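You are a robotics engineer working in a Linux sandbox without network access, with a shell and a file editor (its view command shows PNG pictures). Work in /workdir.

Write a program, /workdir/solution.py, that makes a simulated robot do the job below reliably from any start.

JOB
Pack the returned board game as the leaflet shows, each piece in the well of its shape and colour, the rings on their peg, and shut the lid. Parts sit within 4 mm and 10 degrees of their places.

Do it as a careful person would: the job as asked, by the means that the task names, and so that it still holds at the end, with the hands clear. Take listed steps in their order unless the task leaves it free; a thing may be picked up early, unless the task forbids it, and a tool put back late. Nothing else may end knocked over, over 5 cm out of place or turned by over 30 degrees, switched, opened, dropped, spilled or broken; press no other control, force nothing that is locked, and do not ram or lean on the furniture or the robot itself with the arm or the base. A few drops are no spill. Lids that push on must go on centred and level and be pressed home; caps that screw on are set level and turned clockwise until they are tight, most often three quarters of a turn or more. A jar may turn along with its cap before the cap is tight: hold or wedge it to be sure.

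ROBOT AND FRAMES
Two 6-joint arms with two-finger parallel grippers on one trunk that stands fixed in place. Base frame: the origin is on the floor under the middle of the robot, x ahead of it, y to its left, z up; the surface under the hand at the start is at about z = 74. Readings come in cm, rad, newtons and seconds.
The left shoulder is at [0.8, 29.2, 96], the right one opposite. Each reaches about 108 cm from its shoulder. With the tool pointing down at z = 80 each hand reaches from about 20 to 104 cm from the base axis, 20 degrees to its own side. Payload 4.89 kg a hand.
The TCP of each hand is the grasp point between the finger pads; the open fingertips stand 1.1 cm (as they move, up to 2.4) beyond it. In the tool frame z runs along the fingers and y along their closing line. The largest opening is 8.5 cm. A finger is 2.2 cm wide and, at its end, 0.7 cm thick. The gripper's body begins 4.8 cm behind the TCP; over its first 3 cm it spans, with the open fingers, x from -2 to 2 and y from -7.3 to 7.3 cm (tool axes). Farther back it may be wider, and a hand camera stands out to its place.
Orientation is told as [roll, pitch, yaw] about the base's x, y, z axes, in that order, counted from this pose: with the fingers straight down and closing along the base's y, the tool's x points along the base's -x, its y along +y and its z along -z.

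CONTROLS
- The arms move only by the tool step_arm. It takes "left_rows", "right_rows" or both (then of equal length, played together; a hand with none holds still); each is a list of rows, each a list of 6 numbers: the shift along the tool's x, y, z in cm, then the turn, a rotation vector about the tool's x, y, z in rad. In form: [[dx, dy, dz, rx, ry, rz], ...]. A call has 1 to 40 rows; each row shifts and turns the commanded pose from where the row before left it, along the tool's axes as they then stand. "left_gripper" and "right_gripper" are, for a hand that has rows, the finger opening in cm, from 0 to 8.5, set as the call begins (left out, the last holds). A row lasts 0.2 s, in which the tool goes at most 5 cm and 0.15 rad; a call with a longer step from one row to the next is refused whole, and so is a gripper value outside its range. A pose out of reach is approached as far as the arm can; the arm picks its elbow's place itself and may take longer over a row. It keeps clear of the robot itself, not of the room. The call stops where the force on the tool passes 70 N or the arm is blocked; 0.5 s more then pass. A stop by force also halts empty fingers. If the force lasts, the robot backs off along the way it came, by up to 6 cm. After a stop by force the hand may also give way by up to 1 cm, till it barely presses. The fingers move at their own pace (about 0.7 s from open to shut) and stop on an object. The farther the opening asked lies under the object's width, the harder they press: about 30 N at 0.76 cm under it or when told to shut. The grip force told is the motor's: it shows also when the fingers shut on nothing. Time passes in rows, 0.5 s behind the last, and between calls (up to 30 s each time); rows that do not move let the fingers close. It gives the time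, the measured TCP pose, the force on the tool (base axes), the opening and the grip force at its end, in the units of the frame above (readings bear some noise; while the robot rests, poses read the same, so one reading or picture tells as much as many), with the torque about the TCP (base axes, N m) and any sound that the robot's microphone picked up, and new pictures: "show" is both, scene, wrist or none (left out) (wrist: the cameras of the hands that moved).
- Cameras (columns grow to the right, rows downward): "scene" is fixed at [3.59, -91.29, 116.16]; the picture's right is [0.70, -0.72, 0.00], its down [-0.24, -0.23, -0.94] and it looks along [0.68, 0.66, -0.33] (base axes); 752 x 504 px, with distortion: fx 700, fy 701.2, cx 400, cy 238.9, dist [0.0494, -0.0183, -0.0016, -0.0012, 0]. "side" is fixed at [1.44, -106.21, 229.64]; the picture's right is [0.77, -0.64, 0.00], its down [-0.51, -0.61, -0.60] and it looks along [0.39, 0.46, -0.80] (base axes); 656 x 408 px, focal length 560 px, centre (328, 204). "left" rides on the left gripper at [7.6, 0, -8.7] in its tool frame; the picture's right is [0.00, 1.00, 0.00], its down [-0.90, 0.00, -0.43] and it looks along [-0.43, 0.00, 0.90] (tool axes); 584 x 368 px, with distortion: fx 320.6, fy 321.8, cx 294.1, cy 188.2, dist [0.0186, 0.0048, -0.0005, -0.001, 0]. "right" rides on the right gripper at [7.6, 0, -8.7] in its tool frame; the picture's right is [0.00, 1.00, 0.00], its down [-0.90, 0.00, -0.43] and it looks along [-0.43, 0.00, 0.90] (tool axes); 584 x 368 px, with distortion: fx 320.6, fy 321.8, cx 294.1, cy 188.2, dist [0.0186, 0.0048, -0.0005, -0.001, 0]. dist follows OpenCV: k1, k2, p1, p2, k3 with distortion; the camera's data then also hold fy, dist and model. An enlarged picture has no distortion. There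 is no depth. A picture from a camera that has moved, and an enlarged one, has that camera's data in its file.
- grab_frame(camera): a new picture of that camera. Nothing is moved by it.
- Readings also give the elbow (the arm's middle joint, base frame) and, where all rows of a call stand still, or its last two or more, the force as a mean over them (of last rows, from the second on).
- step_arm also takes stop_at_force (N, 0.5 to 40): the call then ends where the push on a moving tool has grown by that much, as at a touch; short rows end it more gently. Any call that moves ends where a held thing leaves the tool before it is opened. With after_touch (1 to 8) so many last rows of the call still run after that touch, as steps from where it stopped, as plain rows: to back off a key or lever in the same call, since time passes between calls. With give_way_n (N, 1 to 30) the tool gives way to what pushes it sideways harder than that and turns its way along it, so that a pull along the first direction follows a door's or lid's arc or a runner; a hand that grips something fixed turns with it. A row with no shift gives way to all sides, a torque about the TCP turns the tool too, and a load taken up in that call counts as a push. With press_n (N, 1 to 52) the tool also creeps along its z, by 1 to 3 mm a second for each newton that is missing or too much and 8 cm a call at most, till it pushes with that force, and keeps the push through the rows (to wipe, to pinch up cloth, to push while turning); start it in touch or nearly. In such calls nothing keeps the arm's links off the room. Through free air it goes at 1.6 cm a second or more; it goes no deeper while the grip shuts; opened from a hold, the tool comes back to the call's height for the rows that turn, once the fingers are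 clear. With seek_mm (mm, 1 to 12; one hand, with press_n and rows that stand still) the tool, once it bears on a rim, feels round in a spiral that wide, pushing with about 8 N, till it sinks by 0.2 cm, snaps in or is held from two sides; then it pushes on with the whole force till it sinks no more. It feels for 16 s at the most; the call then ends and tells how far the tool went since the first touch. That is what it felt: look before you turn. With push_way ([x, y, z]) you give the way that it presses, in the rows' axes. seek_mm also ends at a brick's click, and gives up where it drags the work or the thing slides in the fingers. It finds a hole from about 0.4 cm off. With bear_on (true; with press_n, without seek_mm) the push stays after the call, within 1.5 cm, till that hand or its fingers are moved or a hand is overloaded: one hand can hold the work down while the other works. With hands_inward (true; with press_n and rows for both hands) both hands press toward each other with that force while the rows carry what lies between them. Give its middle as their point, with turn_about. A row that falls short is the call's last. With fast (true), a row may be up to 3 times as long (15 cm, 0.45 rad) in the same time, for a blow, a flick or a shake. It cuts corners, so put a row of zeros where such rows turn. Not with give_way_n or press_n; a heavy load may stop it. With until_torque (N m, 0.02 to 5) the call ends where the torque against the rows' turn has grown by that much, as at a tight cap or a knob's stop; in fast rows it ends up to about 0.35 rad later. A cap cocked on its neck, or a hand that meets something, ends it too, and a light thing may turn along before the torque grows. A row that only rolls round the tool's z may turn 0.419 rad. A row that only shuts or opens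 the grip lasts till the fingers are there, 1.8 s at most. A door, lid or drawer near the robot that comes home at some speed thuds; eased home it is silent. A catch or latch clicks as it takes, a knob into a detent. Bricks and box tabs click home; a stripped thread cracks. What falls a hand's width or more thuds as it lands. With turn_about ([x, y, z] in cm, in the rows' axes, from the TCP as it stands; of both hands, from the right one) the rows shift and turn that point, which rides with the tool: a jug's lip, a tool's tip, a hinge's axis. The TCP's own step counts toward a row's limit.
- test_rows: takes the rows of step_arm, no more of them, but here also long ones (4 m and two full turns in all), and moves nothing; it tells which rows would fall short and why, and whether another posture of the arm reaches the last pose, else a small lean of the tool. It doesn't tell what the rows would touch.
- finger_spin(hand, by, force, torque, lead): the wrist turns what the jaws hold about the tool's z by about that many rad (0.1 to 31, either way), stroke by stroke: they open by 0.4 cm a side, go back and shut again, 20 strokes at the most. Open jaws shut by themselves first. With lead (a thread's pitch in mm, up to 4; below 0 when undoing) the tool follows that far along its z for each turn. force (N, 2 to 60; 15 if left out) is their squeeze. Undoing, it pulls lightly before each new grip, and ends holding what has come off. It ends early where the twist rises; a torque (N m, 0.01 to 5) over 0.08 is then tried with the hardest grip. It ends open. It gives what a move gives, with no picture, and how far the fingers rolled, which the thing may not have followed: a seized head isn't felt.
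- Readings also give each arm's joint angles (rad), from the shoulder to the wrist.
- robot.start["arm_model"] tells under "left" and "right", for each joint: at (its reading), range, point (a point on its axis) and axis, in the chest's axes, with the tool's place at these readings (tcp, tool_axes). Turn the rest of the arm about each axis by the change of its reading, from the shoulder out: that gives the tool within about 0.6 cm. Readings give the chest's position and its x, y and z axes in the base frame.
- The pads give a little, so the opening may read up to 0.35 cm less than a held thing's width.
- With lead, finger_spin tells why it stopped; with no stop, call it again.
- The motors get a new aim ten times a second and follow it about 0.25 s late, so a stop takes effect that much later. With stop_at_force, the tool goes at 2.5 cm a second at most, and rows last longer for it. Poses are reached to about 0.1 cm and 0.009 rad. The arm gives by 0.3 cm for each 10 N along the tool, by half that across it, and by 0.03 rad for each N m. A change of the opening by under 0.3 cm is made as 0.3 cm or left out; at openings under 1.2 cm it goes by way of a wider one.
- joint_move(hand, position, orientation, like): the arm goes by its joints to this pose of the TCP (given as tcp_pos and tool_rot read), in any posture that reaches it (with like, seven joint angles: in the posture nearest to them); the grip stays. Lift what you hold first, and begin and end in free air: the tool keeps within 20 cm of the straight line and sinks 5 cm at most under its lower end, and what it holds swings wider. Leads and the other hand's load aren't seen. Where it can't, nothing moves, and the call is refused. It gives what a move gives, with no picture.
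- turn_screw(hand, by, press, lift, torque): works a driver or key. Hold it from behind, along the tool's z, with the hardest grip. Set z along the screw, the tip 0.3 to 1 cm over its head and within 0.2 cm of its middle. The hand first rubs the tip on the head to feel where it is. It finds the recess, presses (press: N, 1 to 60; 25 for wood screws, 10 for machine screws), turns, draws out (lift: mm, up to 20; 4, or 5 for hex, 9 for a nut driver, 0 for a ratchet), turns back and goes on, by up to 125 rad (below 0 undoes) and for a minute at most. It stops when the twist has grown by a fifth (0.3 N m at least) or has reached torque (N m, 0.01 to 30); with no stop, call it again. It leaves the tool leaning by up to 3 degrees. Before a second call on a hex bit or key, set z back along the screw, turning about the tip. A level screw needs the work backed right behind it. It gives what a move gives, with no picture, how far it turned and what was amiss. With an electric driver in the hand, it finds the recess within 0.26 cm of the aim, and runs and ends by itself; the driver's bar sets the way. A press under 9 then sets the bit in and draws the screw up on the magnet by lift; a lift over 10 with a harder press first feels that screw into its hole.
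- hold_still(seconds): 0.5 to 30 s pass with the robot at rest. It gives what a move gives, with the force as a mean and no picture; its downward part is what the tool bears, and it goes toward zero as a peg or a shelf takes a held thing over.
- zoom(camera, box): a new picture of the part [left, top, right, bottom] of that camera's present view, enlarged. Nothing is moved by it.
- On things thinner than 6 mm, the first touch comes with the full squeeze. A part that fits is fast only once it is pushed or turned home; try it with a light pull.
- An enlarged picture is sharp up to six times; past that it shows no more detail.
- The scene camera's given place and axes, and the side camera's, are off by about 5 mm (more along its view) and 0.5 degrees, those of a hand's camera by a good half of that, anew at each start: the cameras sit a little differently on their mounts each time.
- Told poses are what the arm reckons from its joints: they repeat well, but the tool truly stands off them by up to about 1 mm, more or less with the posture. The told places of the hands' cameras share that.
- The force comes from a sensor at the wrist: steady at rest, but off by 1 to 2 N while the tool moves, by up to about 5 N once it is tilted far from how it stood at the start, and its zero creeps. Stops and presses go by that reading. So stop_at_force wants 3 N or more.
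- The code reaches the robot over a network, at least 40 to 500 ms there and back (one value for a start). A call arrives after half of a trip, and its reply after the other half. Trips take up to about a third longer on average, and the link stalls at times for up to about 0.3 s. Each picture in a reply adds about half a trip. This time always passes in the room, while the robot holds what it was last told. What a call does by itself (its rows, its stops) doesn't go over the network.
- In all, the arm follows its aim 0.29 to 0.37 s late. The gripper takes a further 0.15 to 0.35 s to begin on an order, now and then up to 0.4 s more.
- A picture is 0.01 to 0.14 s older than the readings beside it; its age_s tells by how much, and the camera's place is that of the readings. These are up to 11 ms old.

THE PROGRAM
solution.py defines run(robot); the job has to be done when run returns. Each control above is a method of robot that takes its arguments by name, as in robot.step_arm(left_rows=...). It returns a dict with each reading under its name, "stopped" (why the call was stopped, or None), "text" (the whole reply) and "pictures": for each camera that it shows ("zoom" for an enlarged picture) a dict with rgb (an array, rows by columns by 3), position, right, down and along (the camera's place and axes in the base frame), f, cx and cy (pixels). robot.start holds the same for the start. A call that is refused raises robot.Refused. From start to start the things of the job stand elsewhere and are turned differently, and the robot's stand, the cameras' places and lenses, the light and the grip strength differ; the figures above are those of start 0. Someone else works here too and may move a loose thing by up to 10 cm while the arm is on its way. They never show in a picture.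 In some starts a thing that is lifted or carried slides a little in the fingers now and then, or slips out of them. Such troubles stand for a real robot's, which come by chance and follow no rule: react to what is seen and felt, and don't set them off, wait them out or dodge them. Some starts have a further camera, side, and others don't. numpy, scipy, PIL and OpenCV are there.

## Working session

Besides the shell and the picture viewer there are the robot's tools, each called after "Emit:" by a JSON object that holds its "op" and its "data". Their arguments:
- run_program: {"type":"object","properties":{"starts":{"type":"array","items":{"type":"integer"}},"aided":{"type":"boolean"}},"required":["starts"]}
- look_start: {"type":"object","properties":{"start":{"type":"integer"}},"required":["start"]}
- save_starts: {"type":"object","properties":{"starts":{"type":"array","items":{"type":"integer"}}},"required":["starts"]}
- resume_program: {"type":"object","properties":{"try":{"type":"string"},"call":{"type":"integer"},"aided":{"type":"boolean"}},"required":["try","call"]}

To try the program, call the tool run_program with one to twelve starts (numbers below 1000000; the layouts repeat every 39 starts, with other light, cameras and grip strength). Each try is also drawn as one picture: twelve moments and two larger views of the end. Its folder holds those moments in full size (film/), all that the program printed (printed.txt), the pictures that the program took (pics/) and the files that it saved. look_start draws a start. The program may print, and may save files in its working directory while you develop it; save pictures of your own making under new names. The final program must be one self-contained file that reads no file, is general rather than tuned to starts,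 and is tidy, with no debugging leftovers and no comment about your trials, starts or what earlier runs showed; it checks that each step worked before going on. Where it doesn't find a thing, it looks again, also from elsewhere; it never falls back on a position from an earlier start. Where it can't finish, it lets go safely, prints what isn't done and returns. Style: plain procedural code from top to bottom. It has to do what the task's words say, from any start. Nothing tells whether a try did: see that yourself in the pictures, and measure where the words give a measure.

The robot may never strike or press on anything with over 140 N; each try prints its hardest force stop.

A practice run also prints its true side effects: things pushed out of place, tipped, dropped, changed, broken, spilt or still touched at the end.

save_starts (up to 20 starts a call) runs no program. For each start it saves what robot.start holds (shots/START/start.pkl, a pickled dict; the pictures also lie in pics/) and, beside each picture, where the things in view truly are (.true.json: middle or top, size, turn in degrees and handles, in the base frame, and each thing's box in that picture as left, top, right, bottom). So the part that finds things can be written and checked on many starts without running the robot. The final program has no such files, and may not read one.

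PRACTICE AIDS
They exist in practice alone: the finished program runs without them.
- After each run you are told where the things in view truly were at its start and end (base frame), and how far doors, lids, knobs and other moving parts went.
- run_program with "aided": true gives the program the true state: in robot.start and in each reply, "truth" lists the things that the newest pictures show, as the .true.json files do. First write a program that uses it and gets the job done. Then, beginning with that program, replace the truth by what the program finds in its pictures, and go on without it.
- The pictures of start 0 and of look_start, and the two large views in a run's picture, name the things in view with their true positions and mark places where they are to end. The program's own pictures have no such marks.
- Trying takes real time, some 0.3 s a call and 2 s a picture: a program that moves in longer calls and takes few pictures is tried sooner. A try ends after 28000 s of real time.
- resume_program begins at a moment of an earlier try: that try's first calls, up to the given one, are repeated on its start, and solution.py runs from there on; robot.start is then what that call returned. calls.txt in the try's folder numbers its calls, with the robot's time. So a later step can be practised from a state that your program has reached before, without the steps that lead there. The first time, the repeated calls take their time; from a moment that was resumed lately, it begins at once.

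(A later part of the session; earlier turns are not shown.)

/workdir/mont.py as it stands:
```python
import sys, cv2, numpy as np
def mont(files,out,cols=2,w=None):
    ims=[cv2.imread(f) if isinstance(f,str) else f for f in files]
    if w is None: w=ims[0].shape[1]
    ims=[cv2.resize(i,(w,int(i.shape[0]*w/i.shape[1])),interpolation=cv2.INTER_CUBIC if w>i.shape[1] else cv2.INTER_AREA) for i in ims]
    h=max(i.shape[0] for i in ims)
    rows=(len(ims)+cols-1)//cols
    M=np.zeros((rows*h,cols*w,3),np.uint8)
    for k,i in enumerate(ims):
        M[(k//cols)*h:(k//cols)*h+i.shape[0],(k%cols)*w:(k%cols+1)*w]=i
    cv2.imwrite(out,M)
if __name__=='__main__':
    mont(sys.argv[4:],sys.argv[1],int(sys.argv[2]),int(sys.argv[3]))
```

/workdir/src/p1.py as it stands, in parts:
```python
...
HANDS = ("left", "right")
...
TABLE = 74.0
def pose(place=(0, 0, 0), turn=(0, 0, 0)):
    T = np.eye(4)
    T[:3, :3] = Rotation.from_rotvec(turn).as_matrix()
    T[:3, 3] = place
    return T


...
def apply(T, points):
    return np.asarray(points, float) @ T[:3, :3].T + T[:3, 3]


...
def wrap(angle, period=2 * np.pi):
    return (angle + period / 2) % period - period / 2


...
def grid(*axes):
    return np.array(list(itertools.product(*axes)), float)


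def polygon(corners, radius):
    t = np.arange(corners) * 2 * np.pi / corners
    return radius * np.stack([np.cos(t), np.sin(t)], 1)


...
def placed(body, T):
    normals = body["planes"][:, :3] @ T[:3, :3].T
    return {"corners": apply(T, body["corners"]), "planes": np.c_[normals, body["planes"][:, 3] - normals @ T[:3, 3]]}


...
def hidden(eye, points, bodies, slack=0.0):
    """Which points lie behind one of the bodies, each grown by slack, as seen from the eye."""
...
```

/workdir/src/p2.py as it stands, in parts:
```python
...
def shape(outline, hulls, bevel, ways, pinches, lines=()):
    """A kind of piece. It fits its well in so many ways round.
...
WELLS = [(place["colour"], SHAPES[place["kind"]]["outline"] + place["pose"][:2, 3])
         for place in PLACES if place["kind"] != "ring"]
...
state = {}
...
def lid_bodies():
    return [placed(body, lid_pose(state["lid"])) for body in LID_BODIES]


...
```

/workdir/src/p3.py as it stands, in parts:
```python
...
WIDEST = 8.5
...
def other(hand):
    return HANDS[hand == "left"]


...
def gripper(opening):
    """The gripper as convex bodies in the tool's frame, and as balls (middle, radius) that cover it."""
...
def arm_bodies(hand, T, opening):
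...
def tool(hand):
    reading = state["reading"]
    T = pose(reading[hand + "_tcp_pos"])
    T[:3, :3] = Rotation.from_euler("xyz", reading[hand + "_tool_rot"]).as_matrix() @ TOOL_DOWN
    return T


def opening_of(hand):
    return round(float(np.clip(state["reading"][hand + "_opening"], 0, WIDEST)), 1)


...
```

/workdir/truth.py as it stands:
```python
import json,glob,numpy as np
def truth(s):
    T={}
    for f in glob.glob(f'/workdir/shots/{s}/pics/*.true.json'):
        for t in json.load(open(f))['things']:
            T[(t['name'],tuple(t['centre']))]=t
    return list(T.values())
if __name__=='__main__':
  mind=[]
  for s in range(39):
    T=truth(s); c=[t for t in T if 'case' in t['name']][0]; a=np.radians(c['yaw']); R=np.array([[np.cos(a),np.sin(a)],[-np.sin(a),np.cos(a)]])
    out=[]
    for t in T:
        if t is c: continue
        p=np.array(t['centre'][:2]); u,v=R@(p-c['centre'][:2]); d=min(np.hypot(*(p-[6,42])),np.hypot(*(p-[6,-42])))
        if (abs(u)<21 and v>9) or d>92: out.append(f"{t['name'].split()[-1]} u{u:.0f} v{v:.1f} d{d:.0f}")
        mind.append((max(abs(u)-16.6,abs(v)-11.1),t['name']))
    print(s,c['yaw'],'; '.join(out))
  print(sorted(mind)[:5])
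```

Emit:
{"op": "run_program", "data": {"starts": [1,2,6,7,9,11,17,23,30,33,34,38]}}

```text
start 1: the program ran to its end; ended at 44 s after 11 calls; force stops 0; side effects: none; picture: runs/008_start1/film.png
truly, at the start (base frame, cm): wooden game case middle [70.2, -11.0, 76.2], turned -6.0 degrees; purple card pack middle [65.3, 49.3, 76.1], turned -95.0 degrees; teal card pack middle [92.1, -51.5, 76.1], turned -72.0 degrees; white die middle [72.7, 22.6, 74.9], turned -146.0 degrees; white die middle [78.9, 9.2, 74.9], turned 120.0 degrees; red boat middle [84.6, 32.4, 75.3], turned 85.0 degrees; blue boat middle [75.8, -40.4, 75.3], turned -147.0 degrees; green boat middle [66.3, 22.0, 75.3], turned -132.0 degrees; yellow boat middle [94.5, -11.6, 75.3], turned -39.0 degrees; island tile middle [55.8, 26.3, 74.9], turned 62.0 degrees; island tile middle [89.3, -30.8, 74.9], turned -90.0 degrees; island tile middle [82.8, 41.7, 74.9], turned 14.0 degrees; life ring middle [56.7, 40.8, 74.5], turned 98.0 degrees; life ring middle [62.0, 34.4, 74.5], turned 93.0 degrees; life ring middle [88.5, -42.2, 74.5], turned -175.0 degrees; sand timer middle [60.4, -36.2, 76.2], turned -130.0 degrees
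truly, at the end (base frame, cm): wooden game case middle [70.2, -11.0, 76.2], turned -6.0 degrees; purple card pack middle [65.3, 49.3, 76.1], turned -95.0 degrees; teal card pack middle [92.1, -51.5, 76.1], turned -72.0 degrees; white die middle [72.7, 22.6, 74.9], turned -146.0 degrees; white die middle [78.9, 9.2, 74.9], turned 120.0 degrees; red boat middle [84.6, 32.4, 75.3], turned 85.0 degrees; blue boat middle [75.8, -40.4, 75.3], turned -147.0 degrees; green boat middle [66.3, 22.0, 75.3], turned -132.0 degrees; yellow boat middle [94.5, -11.6, 75.3], turned -39.0 degrees; island tile middle [55.8, 26.3, 74.9], turned 62.0 degrees; island tile middle [89.3, -30.8, 74.9], turned -90.0 degrees; island tile middle [82.8, 41.7, 74.9], turned 14.0 degrees; life ring middle [56.7, 40.8, 74.5], turned 98.0 degrees; life ring middle [62.0, 34.4, 74.5], turned 93.0 degrees; life ring middle [88.5, -42.2, 74.5], turned -175.0 degrees; sand timer middle [60.4, -36.2, 76.2], turned -130.0 degrees

start 2: the program ran to its end; ended at 44 s after 11 calls; force stops 0; side effects: none; picture: runs/008_start2/film.png
truly, at the start (base frame, cm): wooden game case middle [72.3, -0.2, 76.2], turned 180.0 degrees; purple card pack middle [60.6, 19.2, 76.1], turned 80.0 degrees; teal card pack middle [75.6, -30.8, 76.1], turned 11.0 degrees; white die middle [77.6, 33.9, 74.9], turned 79.0 degrees; white die middle [80.6, 17.5, 74.9], turned -104.0 degrees; red boat middle [62.9, 42.8, 75.3], turned 162.0 degrees; blue boat middle [97.4, -3.8, 75.3], turned 141.0 degrees; green boat middle [88.9, 18.2, 75.3], turned 98.0 degrees; yellow boat middle [73.3, -41.9, 75.3], turned 172.0 degrees; island tile middle [74.3, 19.2, 74.9], turned 72.0 degrees; island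 tile middle [78.7, -51.1, 74.9], turned 144.0 degrees; island tile middle [71.9, 37.5, 74.9], turned 166.0 degrees; life ring middle [88.5, 37.2, 74.5], turned -26.0 degrees; life ring middle [60.1, 32.1, 74.5], turned -56.0 degrees; life ring middle [56.3, -37.6, 74.5], turned 62.0 degrees; sand timer middle [71.5, -17.5, 76.2], turned 67.0 degrees
truly, at the end (base frame, cm): wooden game case middle [72.3, -0.2, 76.2], turned 180.0 degrees; purple card pack middle [60.6, 19.2, 76.1], turned 80.0 degrees; teal card pack middle [75.6, -30.8, 76.1], turned 11.0 degrees; white die middle [77.6, 33.9, 74.9], turned 79.0 degrees; white die middle [80.6, 17.5, 74.9], turned -104.0 degrees; red boat middle [62.9, 42.8, 75.3], turned 162.0 degrees; blue boat middle [97.4, -3.8, 75.3], turned 141.0 degrees; green boat middle [88.9, 18.2, 75.3], turned 98.0 degrees; yellow boat middle [73.3, -41.9, 75.3], turned 172.0 degrees; island tile middle [74.3, 19.2, 74.9], turned 72.0 degrees; island tile middle [78.7, -51.1, 74.9], turned 144.0 degrees; island tile middle [71.9, 37.5, 74.9], turned 166.0 degrees; life ring middle [88.5, 37.2, 74.5], turned -26.0 degrees; life ring middle [60.1, 32.1, 74.5], turned -56.0 degrees; life ring middle [56.3, -37.6, 74.5], turned 62.0 degrees; sand timer middle [71.5, -17.5, 76.2], turned 67.0 degrees

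start 6: the program ran to its end; ended at 50 s after 11 calls; force stops 0; side effects: none; picture: runs/008_start6/film.png
truly, at the start (base frame, cm): wooden game case middle [75.2, 6.2, 76.2], turned -93.0 degrees; purple card pack middle [56.4, 16.5, 76.1], turned -50.0 degrees; teal card pack middle [62.3, -24.6, 76.1], turned -80.0 degrees; white die middle [60.1, 22.3, 74.9], turned 94.0 degrees; white die middle [63.1, 41.9, 74.9], turned 27.0 degrees; red boat middle [77.1, 50.0, 75.3], turned 27.0 degrees; blue boat middle [54.0, -27.4, 75.3], turned -124.0 degrees; green boat middle [82.1, 35.3, 75.3], turned -15.0 degrees; yellow boat middle [91.0, -29.0, 75.3], turned 92.0 degrees; island tile middle [57.4, 57.8, 74.9], turned -141.0 degrees; island tile middle [58.8, 5.0, 74.9], turned -158.0 degrees; island tile middle [71.3, 28.9, 74.9], turned 69.0 degrees; life ring middle [61.8, 29.0, 74.5], turned -62.0 degrees; life ring middle [68.4, 44.4, 74.5], turned 122.0 degrees; life ring middle [59.4, -15.0, 74.5], turned 132.0 degrees; sand timer middle [64.0, -33.6, 76.2], turned -92.0 degrees
truly, at the end (base frame, cm): wooden game case middle [75.2, 6.2, 76.2], turned -93.0 degrees; purple card pack middle [56.4, 16.5, 76.1], turned -50.0 degrees; teal card pack middle [62.3, -24.6, 76.1], turned -80.0 degrees; white die middle [60.1, 22.3, 74.9], turned 94.0 degrees; white die middle [63.1, 41.9, 74.9], turned 27.0 degrees; red boat middle [77.1, 50.0, 75.3], turned 27.0 degrees; blue boat middle [54.0, -27.4, 75.3], turned -124.0 degrees; green boat middle [82.1, 35.3, 75.3], turned -15.0 degrees; yellow boat middle [91.0, -29.0, 75.3], turned 92.0 degrees; island tile middle [57.4, 57.8, 74.9], turned -141.0 degrees; island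 tile middle [58.8, 5.0, 74.9], turned -158.0 degrees; island tile middle [71.3, 28.9, 74.9], turned 69.0 degrees; life ring middle [61.8, 29.0, 74.5], turned -62.0 degrees; life ring middle [68.4, 44.4, 74.5], turned 122.0 degrees; life ring middle [59.4, -15.0, 74.5], turned 132.0 degrees; sand timer middle [64.0, -33.6, 76.2], turned -92.0 degrees

start 7: the program ran to its end; ended at 46 s after 11 calls; force stops 0; side effects: none; picture: runs/008_start7/film.png
truly, at the start (base frame, cm): wooden game case middle [73.1, -5.1, 76.2], turned -89.0 degrees; purple card pack middle [75.2, 32.9, 76.1], turned 137.0 degrees; teal card pack middle [67.9, -51.3, 76.1], turned -28.0 degrees; white die middle [79.8, 15.7, 74.9], turned 88.0 degrees; white die middle [76.9, 25.1, 74.9], turned -149.0 degrees; red boat middle [62.4, 17.9, 75.3], turned -8.0 degrees; blue boat middle [57.3, -43.6, 75.3], turned 63.0 degrees; green boat middle [62.9, 26.0, 75.3], turned 123.0 degrees; yellow boat middle [76.3, -43.7, 75.3], turned 164.0 degrees; island tile middle [71.1, 20.1, 74.9], turned 20.0 degrees; island tile middle [63.6, -28.7, 74.9], turned -126.0 degrees; island tile middle [78.8, 42.4, 74.9], turned -92.0 degrees; life ring middle [55.5, 36.4, 74.5], turned 128.0 degrees; life ring middle [90.8, 7.1, 74.5], turned 1.0 degrees; life ring middle [92.9, -20.0, 74.5], turned -172.0 degrees; sand timer middle [56.6, -28.4, 76.2], turned 99.0 degrees
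truly, at the end (base frame, cm): wooden game case middle [73.1, -5.1, 76.2], turned -89.0 degrees; purple card pack middle [75.2, 32.9, 76.1], turned 137.0 degrees; teal card pack middle [67.9, -51.3, 76.1], turned -28.0 degrees; white die middle [79.8, 15.7, 74.9], turned 88.0 degrees; white die middle [76.9, 25.1, 74.9], turned -149.0 degrees; red boat middle [62.4, 17.9, 75.3], turned -8.0 degrees; blue boat middle [57.3, -43.6, 75.3], turned 63.0 degrees; green boat middle [62.9, 26.0, 75.3], turned 123.0 degrees; yellow boat middle [76.3, -43.7, 75.3], turned 164.0 degrees; island tile middle [71.1, 20.1, 74.9], turned 20.0 degrees; island tile middle [63.6, -28.7, 74.9], turned -126.0 degrees; island tile middle [78.8, 42.4, 74.9], turned -92.0 degrees; life ring middle [55.5, 36.4, 74.5], turned 128.0 degrees; life ring middle [90.8, 7.1, 74.5], turned 1.0 degrees; life ring middle [92.9, -20.0, 74.5], turned -172.0 degrees; sand timer middle [56.6, -28.4, 76.2], turned 99.0 degrees

start 9: the program ran to its end; ended at 46 s after 11 calls; force stops 0; side effects: none; picture: runs/008_start9/film.png
truly, at the start (base frame, cm): wooden game case middle [79.1, -3.9, 76.2], turned -175.0 degrees; purple card pack middle [71.6, 32.7, 76.1], turned 28.0 degrees; teal card pack middle [68.6, -40.6, 76.1], turned 106.0 degrees; white die middle [74.8, 21.3, 74.9], turned 61.0 degrees; white die middle [84.7, 11.6, 74.9], turned -159.0 degrees; red boat middle [85.1, 35.6, 75.3], turned -86.0 degrees; blue boat middle [60.9, -46.1, 75.3], turned 151.0 degrees; green boat middle [59.2, 16.9, 75.3], turned -146.0 degrees; yellow boat middle [85.7, -40.7, 75.3], turned 149.0 degrees; island tile middle [69.1, 15.8, 74.9], turned -26.0 degrees; island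 tile middle [74.2, -30.7, 74.9], turned -176.0 degrees; island tile middle [57.3, 46.6, 74.9], turned 173.0 degrees; life ring middle [61.4, 28.5, 74.5], turned -37.0 degrees; life ring middle [90.4, 20.5, 74.5], turned 80.0 degrees; life ring middle [83.8, -59.8, 74.5], turned 16.0 degrees; sand timer middle [76.2, -51.3, 76.2], turned 118.0 degrees
truly, at the end (base frame, cm): wooden game case middle [79.1, -3.9, 76.2], turned -175.0 degrees; purple card pack middle [71.6, 32.7, 76.1], turned 28.0 degrees; teal card pack middle [68.6, -40.6, 76.1], turned 106.0 degrees; white die middle [74.8, 21.3, 74.9], turned 61.0 degrees; white die middle [84.7, 11.6, 74.9], turned -159.0 degrees; red boat middle [85.1, 35.6, 75.3], turned -86.0 degrees; blue boat middle [60.9, -46.1, 75.3], turned 151.0 degrees; green boat middle [59.2, 16.9, 75.3], turned -146.0 degrees; yellow boat middle [85.7, -40.7, 75.3], turned 149.0 degrees; island tile middle [69.1, 15.8, 74.9], turned -26.0 degrees; island tile middle [74.2, -30.7, 74.9], turned -176.0 degrees; island tile middle [57.3, 46.6, 74.9], turned 173.0 degrees; life ring middle [61.4, 28.5, 74.5], turned -37.0 degrees; life ring middle [90.4, 20.5, 74.5], turned 80.0 degrees; life ring middle [83.8, -59.8, 74.5], turned 16.0 degrees; sand timer middle [76.2, -51.3, 76.2], turned 118.0 degrees

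start 11: the program ran to its end; ended at 43 s after 11 calls; force stops 0; side effects: none; picture: runs/008_start11/film.png
truly, at the start (base frame, cm): wooden game case middle [91.0, -12.7, 76.2], turned 175.0 degrees; purple card pack middle [92.0, 4.8, 76.1], turned -100.0 degrees; teal card pack middle [82.7, -59.5, 76.1], turned 145.0 degrees; white die middle [65.6, -9.6, 74.9], turned 92.0 degrees; white die middle [75.7, 2.6, 74.9], turned -100.0 degrees; red boat middle [68.2, -3.2, 75.3], turned 157.0 degrees; blue boat middle [84.8, -42.9, 75.3], turned -81.0 degrees; green boat middle [88.9, 12.5, 75.3], turned -9.0 degrees; yellow boat middle [95.1, -55.2, 75.3], turned -80.0 degrees; island tile middle [83.3, 40.2, 74.9], turned 49.0 degrees; island tile middle [103.3, -32.5, 74.9], turned -148.0 degrees; island tile middle [80.2, 18.8, 74.9], turned 27.0 degrees; life ring middle [67.7, 8.7, 74.5], turned 1.0 degrees; life ring middle [71.8, 14.5, 74.5], turned 10.0 degrees; life ring middle [89.8, -64.2, 74.5], turned -24.0 degrees; sand timer middle [83.8, -50.9, 76.2], turned -107.0 degrees
truly, at the end (base frame, cm): wooden game case middle [91.0, -12.7, 76.2], turned 175.0 degrees; purple card pack middle [92.0, 4.8, 76.1], turned -100.0 degrees; teal card pack middle [82.7, -59.5, 76.1], turned 145.0 degrees; white die middle [65.6, -9.6, 74.9], turned 92.0 degrees; white die middle [75.7, 2.6, 74.9], turned -100.0 degrees; red boat middle [68.2, -3.2, 75.3], turned 157.0 degrees; blue boat middle [84.8, -42.9, 75.3], turned -81.0 degrees; green boat middle [88.9, 12.5, 75.3], turned -9.0 degrees; yellow boat middle [95.1, -55.2, 75.3], turned -80.0 degrees; island tile middle [83.3, 40.2, 74.9], turned 49.0 degrees; island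 tile middle [103.3, -32.5, 74.9], turned -148.0 degrees; island tile middle [80.2, 18.8, 74.9], turned 27.0 degrees; life ring middle [67.7, 8.7, 74.5], turned 1.0 degrees; life ring middle [71.8, 14.5, 74.5], turned 10.0 degrees; life ring middle [89.8, -64.2, 74.5], turned -24.0 degrees; sand timer middle [83.8, -50.9, 76.2], turned -107.0 degrees

start 17: the program ran to its end; ended at 42 s after 11 calls; force stops 0; side effects: none; picture: runs/008_start17/film.png
truly, at the start (base frame, cm): wooden game case middle [70.8, 0.3, 76.2], turned -91.0 degrees; purple card pack middle [69.5, 23.9, 76.1], turned -123.0 degrees; teal card pack middle [66.0, -38.3, 76.1], turned -22.0 degrees; white die middle [90.4, 12.4, 74.9], turned -12.0 degrees; white die middle [74.8, 20.3, 74.9], turned -1.0 degrees; red boat middle [92.9, 25.6, 75.3], turned 66.0 degrees; blue boat middle [92.3, -34.2, 75.3], turned -73.0 degrees; green boat middle [67.9, 36.4, 75.3], turned -29.0 degrees; yellow boat middle [77.0, -30.0, 75.3], turned -94.0 degrees; island tile middle [60.6, 48.6, 74.9], turned -9.0 degrees; island tile middle [95.9, -41.3, 74.9], turned -15.0 degrees; island tile middle [77.4, 39.1, 74.9], turned -75.0 degrees; life ring middle [87.4, -1.7, 74.5], turned -104.0 degrees; life ring middle [82.6, 31.4, 74.5], turned -151.0 degrees; life ring middle [79.2, -20.6, 74.5], turned -72.0 degrees; sand timer middle [68.8, -20.9, 76.2], turned 2.0 degrees
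truly, at the end (base frame, cm): wooden game case middle [70.8, 0.3, 76.2], turned -91.0 degrees; purple card pack middle [69.5, 23.9, 76.1], turned -123.0 degrees; teal card pack middle [66.0, -38.3, 76.1], turned -22.0 degrees; white die middle [90.4, 12.4, 74.9], turned -12.0 degrees; white die middle [74.8, 20.3, 74.9], turned -1.0 degrees; red boat middle [92.9, 25.6, 75.3], turned 66.0 degrees; blue boat middle [92.3, -34.2, 75.3], turned -73.0 degrees; green boat middle [67.9, 36.4, 75.3], turned -29.0 degrees; yellow boat middle [77.0, -30.0, 75.3], turned -94.0 degrees; island tile middle [60.6, 48.6, 74.9], turned -9.0 degrees; island tile middle [95.9, -41.3, 74.9], turned -15.0 degrees; island tile middle [77.4, 39.1, 74.9], turned -75.0 degrees; life ring middle [87.4, -1.7, 74.5], turned -104.0 degrees; life ring middle [82.6, 31.4, 74.5], turned -151.0 degrees; life ring middle [79.2, -20.6, 74.5], turned -72.0 degrees; sand timer middle [68.8, -20.9, 76.2], turned 2.0 degrees

start 23: the program ran to its end; ended at 43 s after 11 calls; force stops 0; side effects: none; picture: runs/008_start23/film.png
truly, at the start (base frame, cm): wooden game case middle [80.8, -0.6, 76.2], turned -86.0 degrees; purple card pack middle [65.6, 34.5, 76.1], turned 50.0 degrees; teal card pack middle [69.9, -32.0, 76.1], turned -19.0 degrees; white die middle [71.4, 54.8, 74.9], turned 180.0 degrees; white die middle [78.9, 26.4, 74.9], turned 179.0 degrees; red boat middle [85.5, 38.9, 75.3], turned 91.0 degrees; blue boat middle [75.8, -23.2, 75.3], turned -98.0 degrees; green boat middle [66.1, 21.9, 75.3], turned -120.0 degrees; yellow boat middle [96.5, -42.0, 75.3], turned 84.0 degrees; island tile middle [59.9, 14.1, 74.9], turned 139.0 degrees;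 island tile middle [110.1, -24.0, 74.9], turned -144.0 degrees; island tile middle [74.1, 31.9, 74.9], turned 83.0 degrees; life ring middle [59.6, 21.8, 74.5], turned 79.0 degrees; life ring middle [87.5, 28.8, 74.5], turned -42.0 degrees; life ring middle [82.7, -45.8, 74.5], turned -27.0 degrees; sand timer middle [69.6, -25.8, 76.2], turned 132.0 degrees
truly, at the end (base frame, cm): wooden game case middle [80.8, -0.6, 76.2], turned -86.0 degrees; purple card pack middle [65.6, 34.5, 76.1], turned 50.0 degrees; teal card pack middle [69.9, -32.0, 76.1], turned -19.0 degrees; white die middle [71.4, 54.8, 74.9], turned 180.0 degrees; white die middle [78.9, 26.4, 74.9], turned 179.0 degrees; red boat middle [85.5, 38.9, 75.3], turned 91.0 degrees; blue boat middle [75.8, -23.2, 75.3], turned -98.0 degrees; green boat middle [66.1, 21.9, 75.3], turned -120.0 degrees; yellow boat middle [96.5, -42.0, 75.3], turned 84.0 degrees; island tile middle [59.9, 14.1, 74.9], turned 139.0 degrees; island tile middle [110.1, -24.0, 74.9], turned -144.0 degrees; island tile middle [74.1, 31.9, 74.9], turned 83.0 degrees; life ring middle [59.6, 21.8, 74.5], turned 79.0 degrees; life ring middle [87.5, 28.8, 74.5], turned -42.0 degrees; life ring middle [82.7, -45.8, 74.5], turned -27.0 degrees; sand timer middle [69.6, -25.8, 76.2], turned 132.0 degrees

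start 30: the program ran to its end; ended at 42 s after 11 calls; force stops 0; side effects: none; picture: runs/008_start30/film.png
truly, at the start (base frame, cm): wooden game case middle [71.5, -10.0, 76.2], turned -90.0 degrees; purple card pack middle [54.6, 24.6, 76.1], turned -111.0 degrees; teal card pack middle [75.1, -46.6, 76.1], turned -134.0 degrees; white die middle [54.5, 3.0, 74.9], turned -54.0 degrees; white die middle [65.5, 25.9, 74.9], turned -2.0 degrees; red boat middle [80.0, 17.3, 75.3], turned 48.0 degrees; blue boat middle [56.7, -32.8, 75.3], turned -135.0 degrees; green boat middle [90.7, -3.8, 75.3], turned -94.0 degrees; yellow boat middle [85.7, -47.6, 75.3], turned -99.0 degrees; island tile middle [83.8, 24.2, 74.9], turned 19.0 degrees; island tile middle [62.2, -56.2, 74.9], turned 96.0 degrees; island tile middle [63.5, 34.4, 74.9], turned -162.0 degrees; life ring middle [90.9, 31.0, 74.5], turned 9.0 degrees; life ring middle [54.8, 13.7, 74.5], turned -127.0 degrees; life ring middle [61.7, -47.6, 74.5], turned -17.0 degrees; sand timer middle [66.7, -33.8, 76.2], turned -94.0 degrees
truly, at the end (base frame, cm): wooden game case middle [71.5, -10.0, 76.2], turned -90.0 degrees; purple card pack middle [54.6, 24.6, 76.1], turned -111.0 degrees; teal card pack middle [75.1, -46.6, 76.1], turned -134.0 degrees; white die middle [54.5, 3.0, 74.9], turned -54.0 degrees; white die middle [65.5, 25.9, 74.9], turned -2.0 degrees; red boat middle [80.0, 17.3, 75.3], turned 48.0 degrees; blue boat middle [56.7, -32.8, 75.3], turned -135.0 degrees; green boat middle [90.7, -3.8, 75.3], turned -94.0 degrees; yellow boat middle [85.7, -47.6, 75.3], turned -99.0 degrees; island tile middle [83.8, 24.2, 74.9], turned 19.0 degrees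; island tile middle [62.2, -56.2, 74.9], turned 96.0 degrees; island tile middle [63.5, 34.4, 74.9], turned -162.0 degrees; life ring middle [90.9, 31.0, 74.5], turned 9.0 degrees; life ring middle [54.8, 13.7, 74.5], turned -127.0 degrees; life ring middle [61.7, -47.6, 74.5], turned -17.0 degrees; sand timer middle [66.7, -33.8, 76.2], turned -94.0 degrees

start 33: the program ran to its end; ended at 45 s after 11 calls; force stops 0; side effects: none; picture: runs/008_start33/film.png
truly, at the start (base frame, cm): wooden game case middle [81.5, 5.0, 76.2], turned -90.0 degrees; purple card pack middle [92.0, 39.3, 76.1], turned -124.0 degrees; teal card pack middle [82.2, -36.9, 76.1], turned 171.0 degrees; white die middle [67.5, 24.1, 74.9], turned -156.0 degrees; white die middle [77.3, 34.6, 74.9], turned -71.0 degrees; red boat middle [78.3, 26.7, 75.3], turned -68.0 degrees; blue boat middle [65.5, -4.8, 75.3], turned 29.0 degrees; green boat middle [71.4, 29.6, 75.3], turned -102.0 degrees; yellow boat middle [75.6, -44.4, 75.3], turned -158.0 degrees; island tile middle [69.5, 37.3, 74.9], turned 150.0 degrees; island tile middle [101.3, -7.5, 74.9], turned -24.0 degrees; island tile middle [82.8, 59.6, 74.9], turned 85.0 degrees; life ring middle [74.9, 47.3, 74.5], turned 101.0 degrees; life ring middle [81.0, 42.6, 74.5], turned 62.0 degrees; life ring middle [94.4, -43.4, 74.5], turned 104.0 degrees; sand timer middle [86.6, -31.7, 76.2], turned -162.0 degrees
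truly, at the end (base frame, cm): wooden game case middle [81.5, 5.0, 76.2], turned -90.0 degrees; purple card pack middle [92.0, 39.3, 76.1], turned -124.0 degrees; teal card pack middle [82.2, -36.9, 76.1], turned 171.0 degrees; white die middle [67.5, 24.1, 74.9], turned -156.0 degrees; white die middle [77.3, 34.6, 74.9], turned -71.0 degrees; red boat middle [78.3, 26.7, 75.3], turned -68.0 degrees; blue boat middle [65.5, -4.8, 75.3], turned 29.0 degrees; green boat middle [71.4, 29.6, 75.3], turned -102.0 degrees; yellow boat middle [75.6, -44.4, 75.3], turned -158.0 degrees; island tile middle [69.5, 37.3, 74.9], turned 150.0 degrees; island tile middle [101.3, -7.5, 74.9], turned -24.0 degrees; island tile middle [82.8, 59.6, 74.9], turned 85.0 degrees; life ring middle [74.9, 47.3, 74.5], turned 101.0 degrees; life ring middle [81.0, 42.6, 74.5], turned 62.0 degrees; life ring middle [94.4, -43.4, 74.5], turned 104.0 degrees; sand timer middle [86.6, -31.7, 76.2], turned -162.0 degrees

start 34: the program ran to its end; ended at 46 s after 11 calls; force stops 0; side effects: none; picture: runs/008_start34/film.png
truly, at the start (base frame, cm): wooden game case middle [82.6, -17.5, 76.2], turned 91.0 degrees; purple card pack middle [74.5, 5.4, 76.1], turned -88.0 degrees; teal card pack middle [66.9, -39.9, 76.1], turned 79.0 degrees; white die middle [80.0, 7.4, 74.9], turned 113.0 degrees; white die middle [76.5, 19.2, 74.9], turned 168.0 degrees; red boat middle [83.4, 16.0, 75.3], turned -171.0 degrees; blue boat middle [58.3, -44.6, 75.3], turned -84.0 degrees; green boat middle [81.3, 28.4, 75.3], turned 157.0 degrees; yellow boat middle [92.7, -48.7, 75.3], turned -33.0 degrees; island tile middle [60.4, 6.1, 74.9], turned -134.0 degrees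; island tile middle [80.5, -51.7, 74.9], turned -32.0 degrees; island tile middle [68.6, 29.3, 74.9], turned 100.0 degrees; life ring middle [67.8, 39.0, 74.5], turned 49.0 degrees; life ring middle [63.3, 16.3, 74.5], turned -66.0 degrees; life ring middle [70.5, -63.3, 74.5], turned 154.0 degrees; sand timer middle [77.8, -39.4, 76.2], turned -7.0 degrees
truly, at the end (base frame, cm): wooden game case middle [82.6, -17.5, 76.2], turned 91.0 degrees; purple card pack middle [74.5, 5.4, 76.1], turned -88.0 degrees; teal card pack middle [66.9, -39.9, 76.1], turned 79.0 degrees; white die middle [80.0, 7.4, 74.9], turned 113.0 degrees; white die middle [76.5, 19.2, 74.9], turned 168.0 degrees; red boat middle [83.4, 16.0, 75.3], turned -171.0 degrees; blue boat middle [58.3, -44.6, 75.3], turned -84.0 degrees; green boat middle [81.3, 28.4, 75.3], turned 157.0 degrees; yellow boat middle [92.7, -48.7, 75.3], turned -33.0 degrees; island tile middle [60.4, 6.1, 74.9], turned -134.0 degrees; island tile middle [80.5, -51.7, 74.9], turned -32.0 degrees; island tile middle [68.6, 29.3, 74.9], turned 100.0 degrees; life ring middle [67.8, 39.0, 74.5], turned 49.0 degrees; life ring middle [63.3, 16.3, 74.5], turned -66.0 degrees; life ring middle [70.5, -63.3, 74.5], turned 154.0 degrees; sand timer middle [77.8, -39.4, 76.2], turned -7.0 degrees

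start 38: the program ran to its end; ended at 46 s after 11 calls; force stops 0; side effects: none; picture: runs/008_start38/film.png
truly, at the start (base frame, cm): wooden game case middle [82.7, -6.7, 76.2], turned 88.0 degrees; purple card pack middle [74.7, 36.3, 76.1], turned -135.0 degrees; teal card pack middle [77.0, -46.9, 76.1], turned 126.0 degrees; white die middle [83.3, 20.7, 74.9], turned -176.0 degrees; white die middle [61.6, 8.6, 74.9], turned 72.0 degrees; red boat middle [59.1, 22.3, 75.3], turned 88.0 degrees; blue boat middle [72.4, -32.6, 75.3], turned -42.0 degrees; green boat middle [73.8, 22.6, 75.3], turned -70.0 degrees; yellow boat middle [85.0, -36.5, 75.3], turned 9.0 degrees; island tile middle [64.7, -1.3, 74.9], turned -52.0 degrees; island tile middle [61.0, -36.2, 74.9], turned 61.0 degrees; island tile middle [81.2, 30.8, 74.9], turned 1.0 degrees; life ring middle [94.3, 18.1, 74.5], turned -6.0 degrees; life ring middle [89.8, 33.8, 74.5], turned 29.0 degrees; life ring middle [61.6, -29.6, 74.5], turned -103.0 degrees; sand timer middle [82.4, -28.7, 76.2], turned -143.0 degrees
truly, at the end (base frame, cm): wooden game case middle [82.7, -6.7, 76.2], turned 88.0 degrees; purple card pack middle [74.7, 36.3, 76.1], turned -135.0 degrees; teal card pack middle [77.0, -46.9, 76.1], turned 126.0 degrees; white die middle [83.3, 20.7, 74.9], turned -176.0 degrees; white die middle [61.6, 8.6, 74.9], turned 72.0 degrees; red boat middle [59.1, 22.3, 75.3], turned 88.0 degrees; blue boat middle [72.4, -32.6, 75.3], turned -42.0 degrees; green boat middle [73.8, 22.6, 75.3], turned -70.0 degrees; yellow boat middle [85.0, -36.5, 75.3], turned 9.0 degrees; island tile middle [64.7, -1.3, 74.9], turned -52.0 degrees; island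 tile middle [61.0, -36.2, 74.9], turned 61.0 degrees; island tile middle [81.2, 30.8, 74.9], turned 1.0 degrees; life ring middle [94.3, 18.1, 74.5], turned -6.0 degrees; life ring middle [89.8, 33.8, 74.5], turned 29.0 degrees; life ring middle [61.6, -29.6, 74.5], turned -103.0 degrees; sand timer middle [82.4, -28.7, 76.2], turned -143.0 degrees
```

```bash
cd /workdir; cat > logs.py <<'E'
import pickle,cv2,numpy as np
def load(d):
    start,log=pickle.load(open(f'/workdir/runs/{d}/log.pkl','rb'))
    for n,k,r in log:
        for p in (r.get('pictures') or {}).values(): p['rgb']=cv2.imdecode(p['rgb'],1)
    return start,log
def pics(d):
    s,l=load(d); return [(c,p,r) for n,k,r in l for c,p in (r.get('pictures') or {}).items()]
E
python3 -c "
from logs import *; from mont import mont
mont([p['rgb'][...,::-1].copy() for s in (7,11,34) for c,p,r in pics(f'008_start{s}')],'v/a.png',3)"
```

```text
(no output)
```

View /workdir/v/a.png

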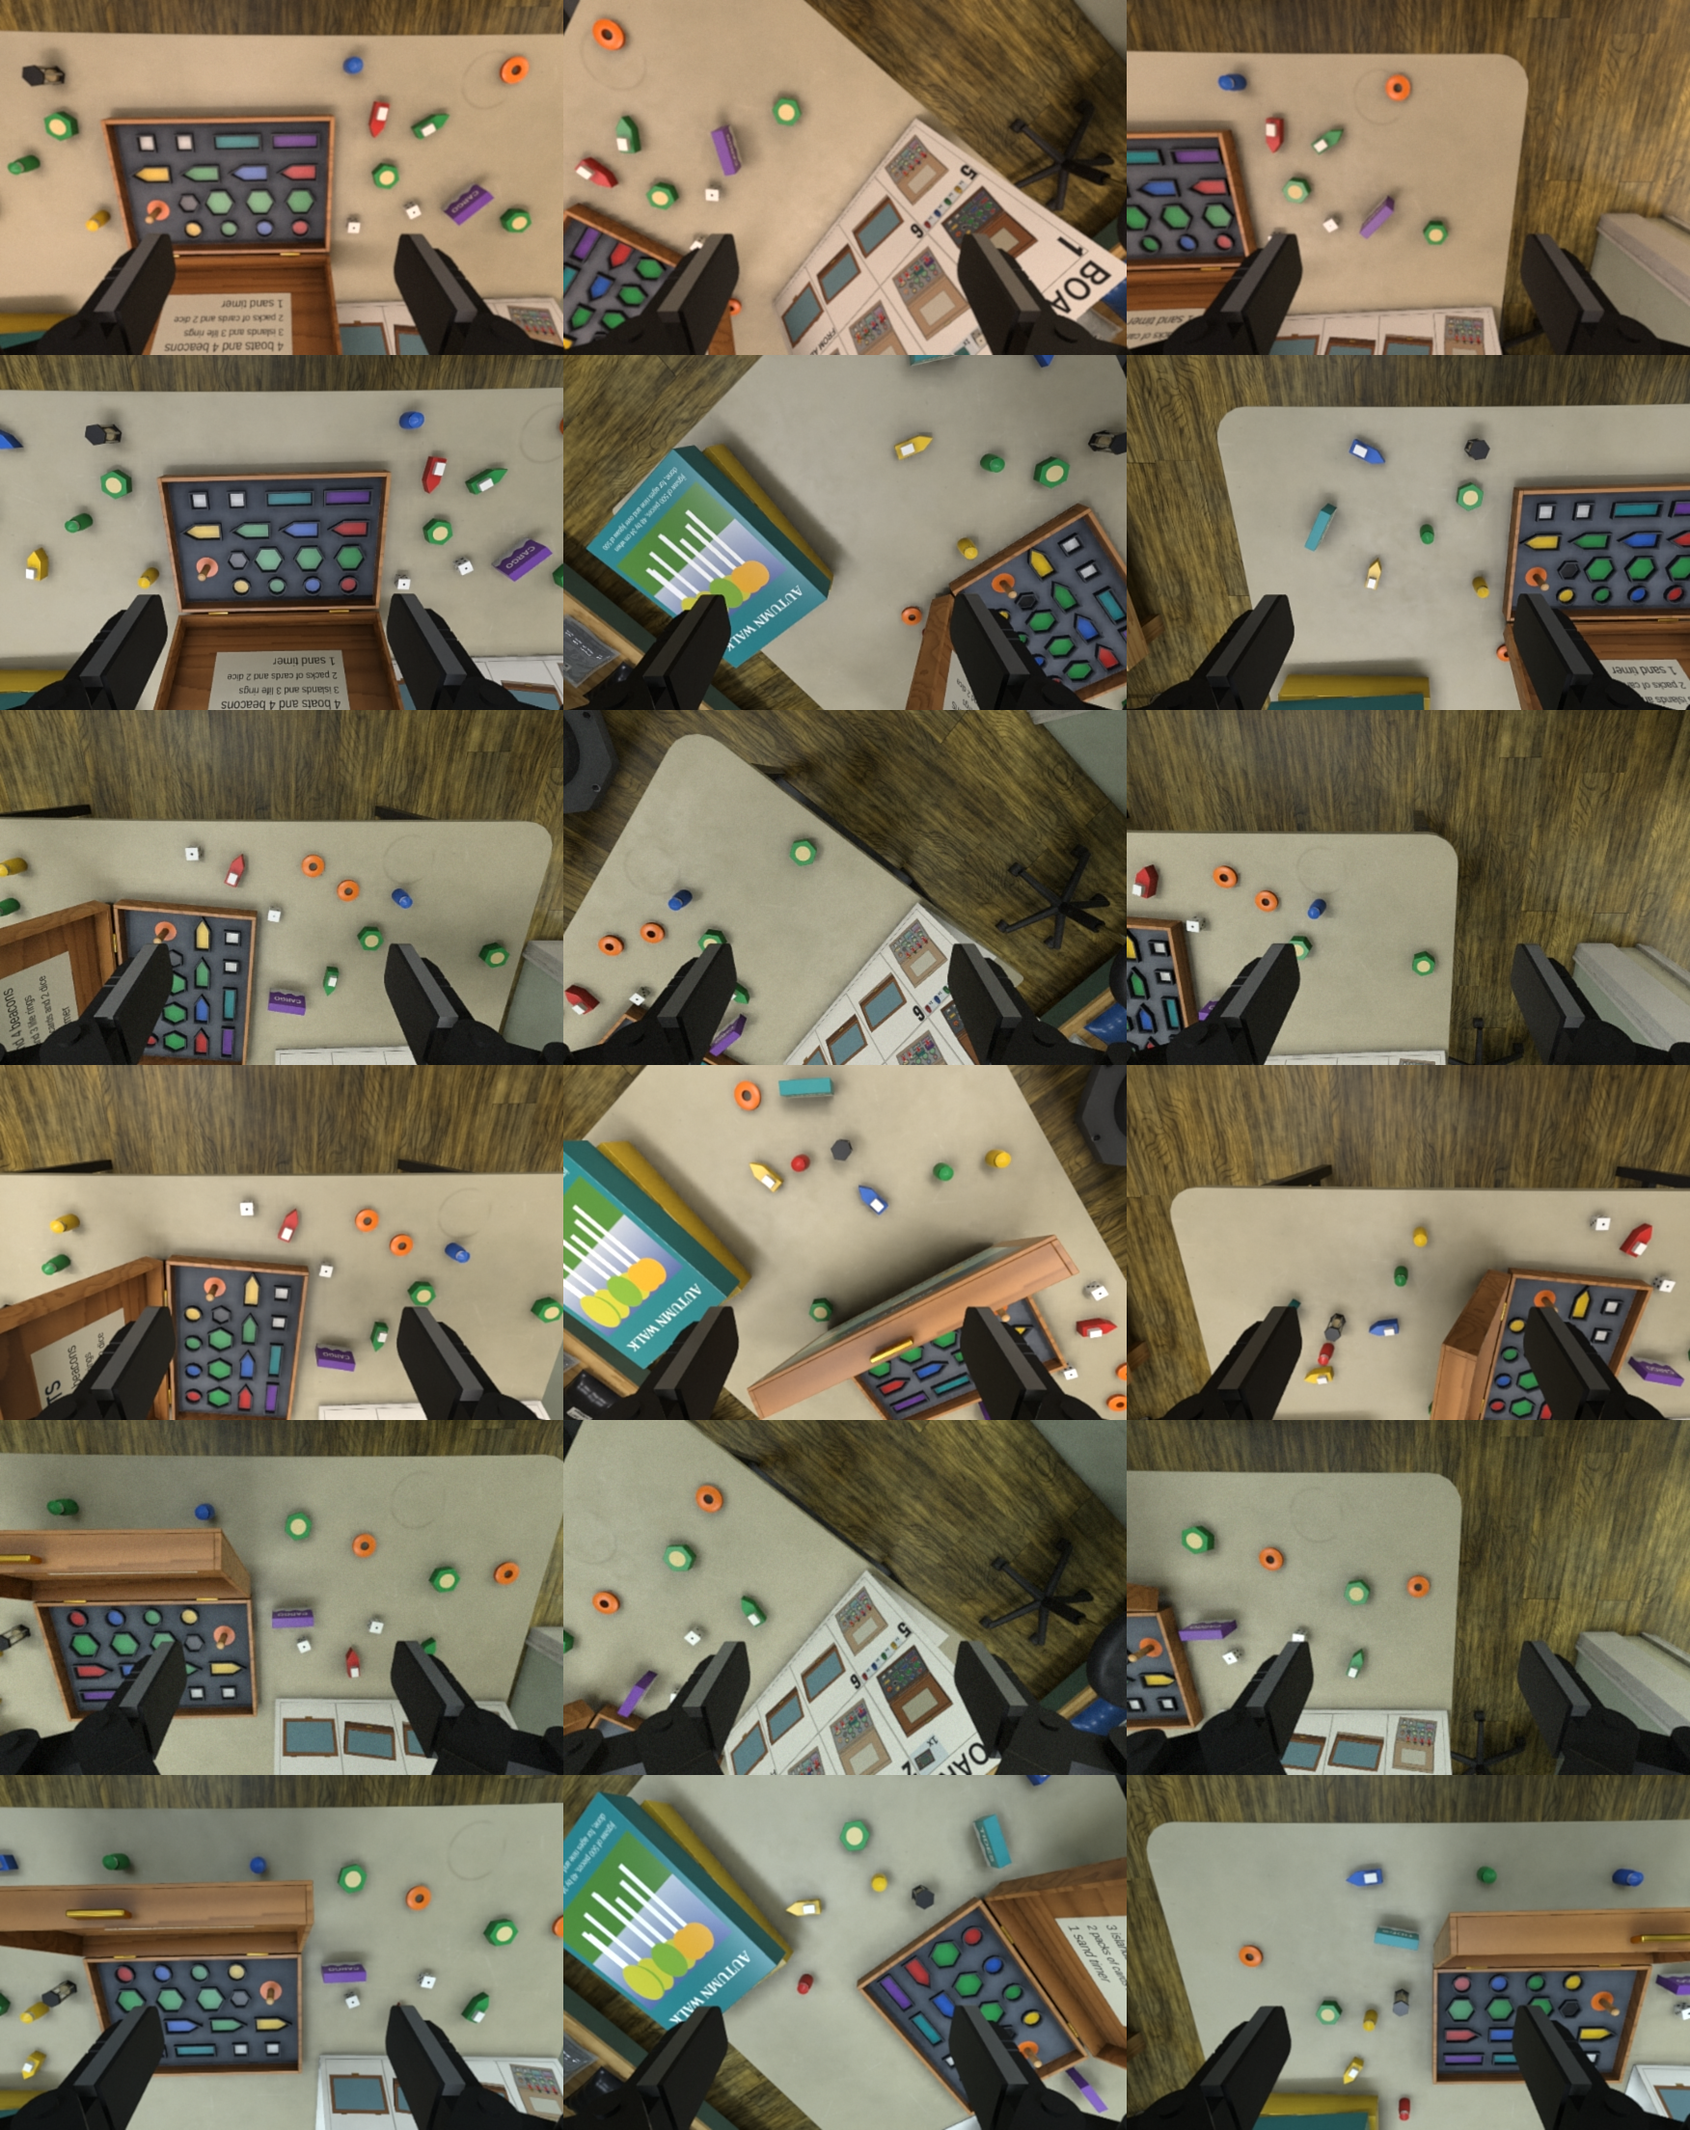

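```bash
cd /workdir; cat > src/p4a.py <<'E'
# ---------------------------------------------------------------- pictures

def view_of(picture, hand):
    """A picture of a hand's camera, with the parts of the robot that may hide things in it."""
    told = pose(picture["position"])
    told[:3, :3] = Rotation.from_matrix(np.transpose([picture[axis] for axis in ("right", "down", "along")])).as_matrix()
    screens = [placed(body, tool(hand)) for body in gripper(opening_of(hand))[0]]
    return {"hand": hand, "lens": picture, "told": told, "size": np.array(picture["rgb"].shape[1::-1]),
            "rgb": cv2.GaussianBlur(picture["rgb"].astype(np.float32), (0, 0), 0.8),
            "screens": screens + arm_bodies(other(hand), tool(other(hand)), WIDEST)[1:]}


def camera(view):
    return view["told"] @ state["mount"][view["hand"]]


def pixels(view, points):
    """Where points that are given in the camera's frame show in the picture."""
    lens = view["lens"]
    k1, k2, p1, p2, k3 = lens.get("dist", [0] * 5)
    depth = np.maximum(points[..., 2], 0.1)
    x, y = points[..., 0] / depth, points[..., 1] / depth
    r = np.minimum(x * x + y * y, 3)
    gain = 1 + k1 * r + k2 * r ** 2 + k3 * r ** 3
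    return np.stack([lens["cx"] + lens["f"] * (x * gain + 2 * p1 * x * y + p2 * (r + 2 * x * x)),
                     lens["cy"] + lens.get("fy", lens["f"]) * (y * gain + 2 * p2 * x * y + p1 * (r + 2 * y * y))], -1)


def project(view, points):
    return pixels(view, apply(inv(camera(view)), points))


def ground(view, spot, level):
    """The point at this height that a pixel shows."""
    lens = view["lens"]
    ray = np.array([0.0, 0.0, 1.0])
    for _ in range(4):
        ray[:2] += (spot - pixels(view, ray)) / lens["f"]
    eye, ray = camera(view)[:3, 3], camera(view)[:3, :3] @ ray
    return eye + ray * (level - eye[2]) / min(ray[2], -0.05)


def in_sight(view, points, bodies=(), border=4):
    spots, eye = project(view, points), camera(view)[:3, 3]
    seen = ((spots > border) & (spots < view["size"] - border)).all(1)
    seen[seen] = ~hidden(eye, points[seen], view["screens"], 0.12) & ~hidden(eye, points[seen], bodies)
    return seen


def sample(image, spots):
    spots = np.float32(spots)
    return cv2.remap(image, spots[..., 0], spots[..., 1], cv2.INTER_LINEAR, borderMode=cv2.BORDER_REPLICATE)


def table_tint(views):
    """The table's colour as this camera gives it: the commonest light colour at the table's height."""
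    points = grid(np.arange(58, 100), np.arange(-55, 50), [TABLE])
    rgb = np.vstack([sample(view["rgb"], project(view, points[in_sight(view, points)])[None])[0] for view in views])
    return np.median(rgb[rgb[:, 1] > np.percentile(rgb[:, 1], 45)], 0)


E
cat > off.py <<'E'
import sys,glob,time
from logs import *
from mont import mont
from truth import truth
for f in sorted(glob.glob('/workdir/src/p*.py')): exec(compile(open(f).read(),f,'exec'))
np.set_printoptions(precision=2,suppress=True,linewidth=200)
KIND={'die':'die','pack':'card pack','boat':'boat','timer':'sand timer','ring':'ring','tile':'island'}
def true_pieces(s):
    out=[]
    for t in truth(s%39):
        w=t['name'].split(); T=pose([*t['centre'][:2],74],[0,0,np.radians(t['yaw'])])
        if w[-1]=='case': case=T; continue
        k=KIND[w[-1]]; out.append(dict(kind=k,colour={'ring':'orange','island':'green','sand timer':'black'}.get(k,w[0]),pose=T))
    return case,out
def survey_views(d):
    state.update(mount={h:np.eye(4) for h in HANDS},scenery=[],pieces=[]); state['lid holder']=None; V=[]
    for c,p,r in pics(d):
        state['reading']=r; V.append(view_of(p,c))
    state['tint']={h:table_tint([v for v in V if v['hand']==h]) for h in HANDS}
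    return V
S12=[1, 2, 6, 7, 9, 11, 17, 23, 30, 33, 34, 38]
E
cat > c1.py <<'E'
exec(open('off.py').read())
import collections
D=collections.defaultdict(list)
for s in S12:
    V=survey_views(f'008_start{s}'); state['case'],P=true_pieces(s); state['lid']=np.radians(115)
    for v in V:
        hsv=cv2.cvtColor((v['rgb']/state['tint'][v['hand']]).astype(np.float32),cv2.COLOR_RGB2HSV)
        def add(k,Q):
            ok=in_sight(v,Q,lid_bodies())
            if ok.any(): D[k]+=list(hsv[tuple(np.int32(project(v,Q[ok])+.5).T[::-1])])
        for p in P:
            loc={'die':[[.4,.4,1.9],[-.4,-.4,1.9]],'card pack':[[-1,0,4.3],[1,0,4.3]],'boat':[[.8,0,1.8]],'sand timer':[[0,0,4.4]],'ring':[[1.2,0,.9],[-1.2,0,.9],[0,1.2,.9]],'island':[[1.5,0,1.8],[-1.5,0,1.8]]}[p['kind']]
            add(p['kind']+' '+p['colour'],apply(p['pose'],loc))
            if p['kind']=='island': add('disc',apply(p['pose'],[[0,0,1.8]]))
            add('table',apply(p['pose'],np.c_[polygon(6,3.6),np.zeros(6)]))
        for c,o in WELLS: add('well '+c,apply(state['case'],[[*o.mean(0),.6]]))
        add('felt',apply(state['case'],[[-9,-4.7,.6],[8.6,-7,.6],[-2.8,7.6,.6],[14,0,.6]]))
for k,l in sorted(D.items()):
    l=np.array(l); h=l[:,0]
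    if 'red' in k: h=wrap(h,360)
    print(f'{k:20s}',len(l),*[np.percentile(x,[2,10,50,90,98]) for x in (h.round(),l[:,1],l[:,2])])
E
python3 c1.py
```

```text
boat blue            33 [222. 222. 224. 225. 226.] [0.5  0.61 0.7  0.76 0.78] [1.09 1.22 1.32 1.44 1.51]
boat green           37 [141.72 143.   148.   157.8  163.52] [0.34 0.38 0.54 0.66 0.67] [0.76 0.8  0.9  1.01 1.08]
boat red             37 [-14.28 -11.2   -3.     0.     1.  ] [0.37 0.45 0.62 0.7  0.71] [0.9  0.94 1.1  1.18 1.2 ]
boat yellow          33 [44.64 46.   50.   56.8  62.52] [0.27 0.35 0.47 0.73 0.76] [1.14 1.21 1.32 1.45 1.49]
card pack purple     79 [253.56 254.   259.   261.   261.  ] [0.4  0.45 0.56 0.61 0.62] [1.01 1.07 1.17 1.25 1.3 ]
card pack teal       62 [193. 194. 196. 201. 201.] [0.4  0.47 0.63 0.71 0.73] [0.9  0.99 1.09 1.19 1.24]
die white            142 [216.64 224.   228.   235.   237.  ] [0.04 0.1  0.17 0.22 0.26] [0.91 1.15 1.53 1.69 1.75]
disc                 97 [44.   45.   47.   81.   94.16] [0.08 0.12 0.17 0.2  0.21] [0.9  1.15 1.26 1.34 1.36]
felt                 176 [221. 222. 224. 225. 226.] [0.24 0.26 0.28 0.31 0.31] [0.51 0.58 0.66 0.74 0.78]
island green         188 [ 96.92 124.7  142.   155.   162.52] [0.11 0.18 0.41 0.58 0.62] [0.64 0.77 0.9  1.06 1.17]
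ring orange          301 [13. 17. 23. 25. 27.] [0.2  0.42 0.61 0.77 0.8 ] [0.87 1.08 1.23 1.37 1.41]
sand timer black     37 [200.84 222.2  226.   230.   233.84] [0.16 0.16 0.21 0.24 0.26] [0.05 0.33 0.42 0.66 0.79]
table                3243 [ 20.84  41.   175.   255.   331.16] [0.   0.01 0.02 0.05 0.45] [0.57 0.8  0.97 1.07 1.14]
well black           44 [219.86 222.3  227.   230.   230.28] [0.15 0.18 0.22 0.24 0.26] [0.24 0.26 0.56 0.89 0.96]
well blue            86 [222.  223.  225.  227.  227.3] [0.48 0.52 0.64 0.78 0.79] [0.88 1.01 1.18 1.36 1.41]
well green           215 [143.   144.   152.   168.   173.72] [0.28 0.32 0.48 0.65 0.67] [0.68 0.73 0.87 1.03 1.09]
well purple          41 [247.  253.  257.  259.  260.2] [0.39 0.45 0.54 0.62 0.64] [0.65 0.82 0.96 1.07 1.11]
well red             73 [-21. -18.  -8.  -2.   0.] [0.37 0.4  0.54 0.69 0.71] [0.77 0.82 0.96 1.08 1.09]
well teal            48 [193. 194. 198. 201. 203.] [0.48 0.51 0.62 0.74 0.76] [0.7  0.79 0.94 1.04 1.12]
well white           94 [225.   226.   227.   229.   230.14] [0.16 0.16 0.17 0.19 0.2 ] [0.95 1.19 1.34 1.49 1.56]
well yellow          79 [42.56 44.   48.   50.2  59.2 ] [0.26 0.3  0.49 0.77 0.8 ] [0.94 1.08 1.19 1.33 1.36]
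```

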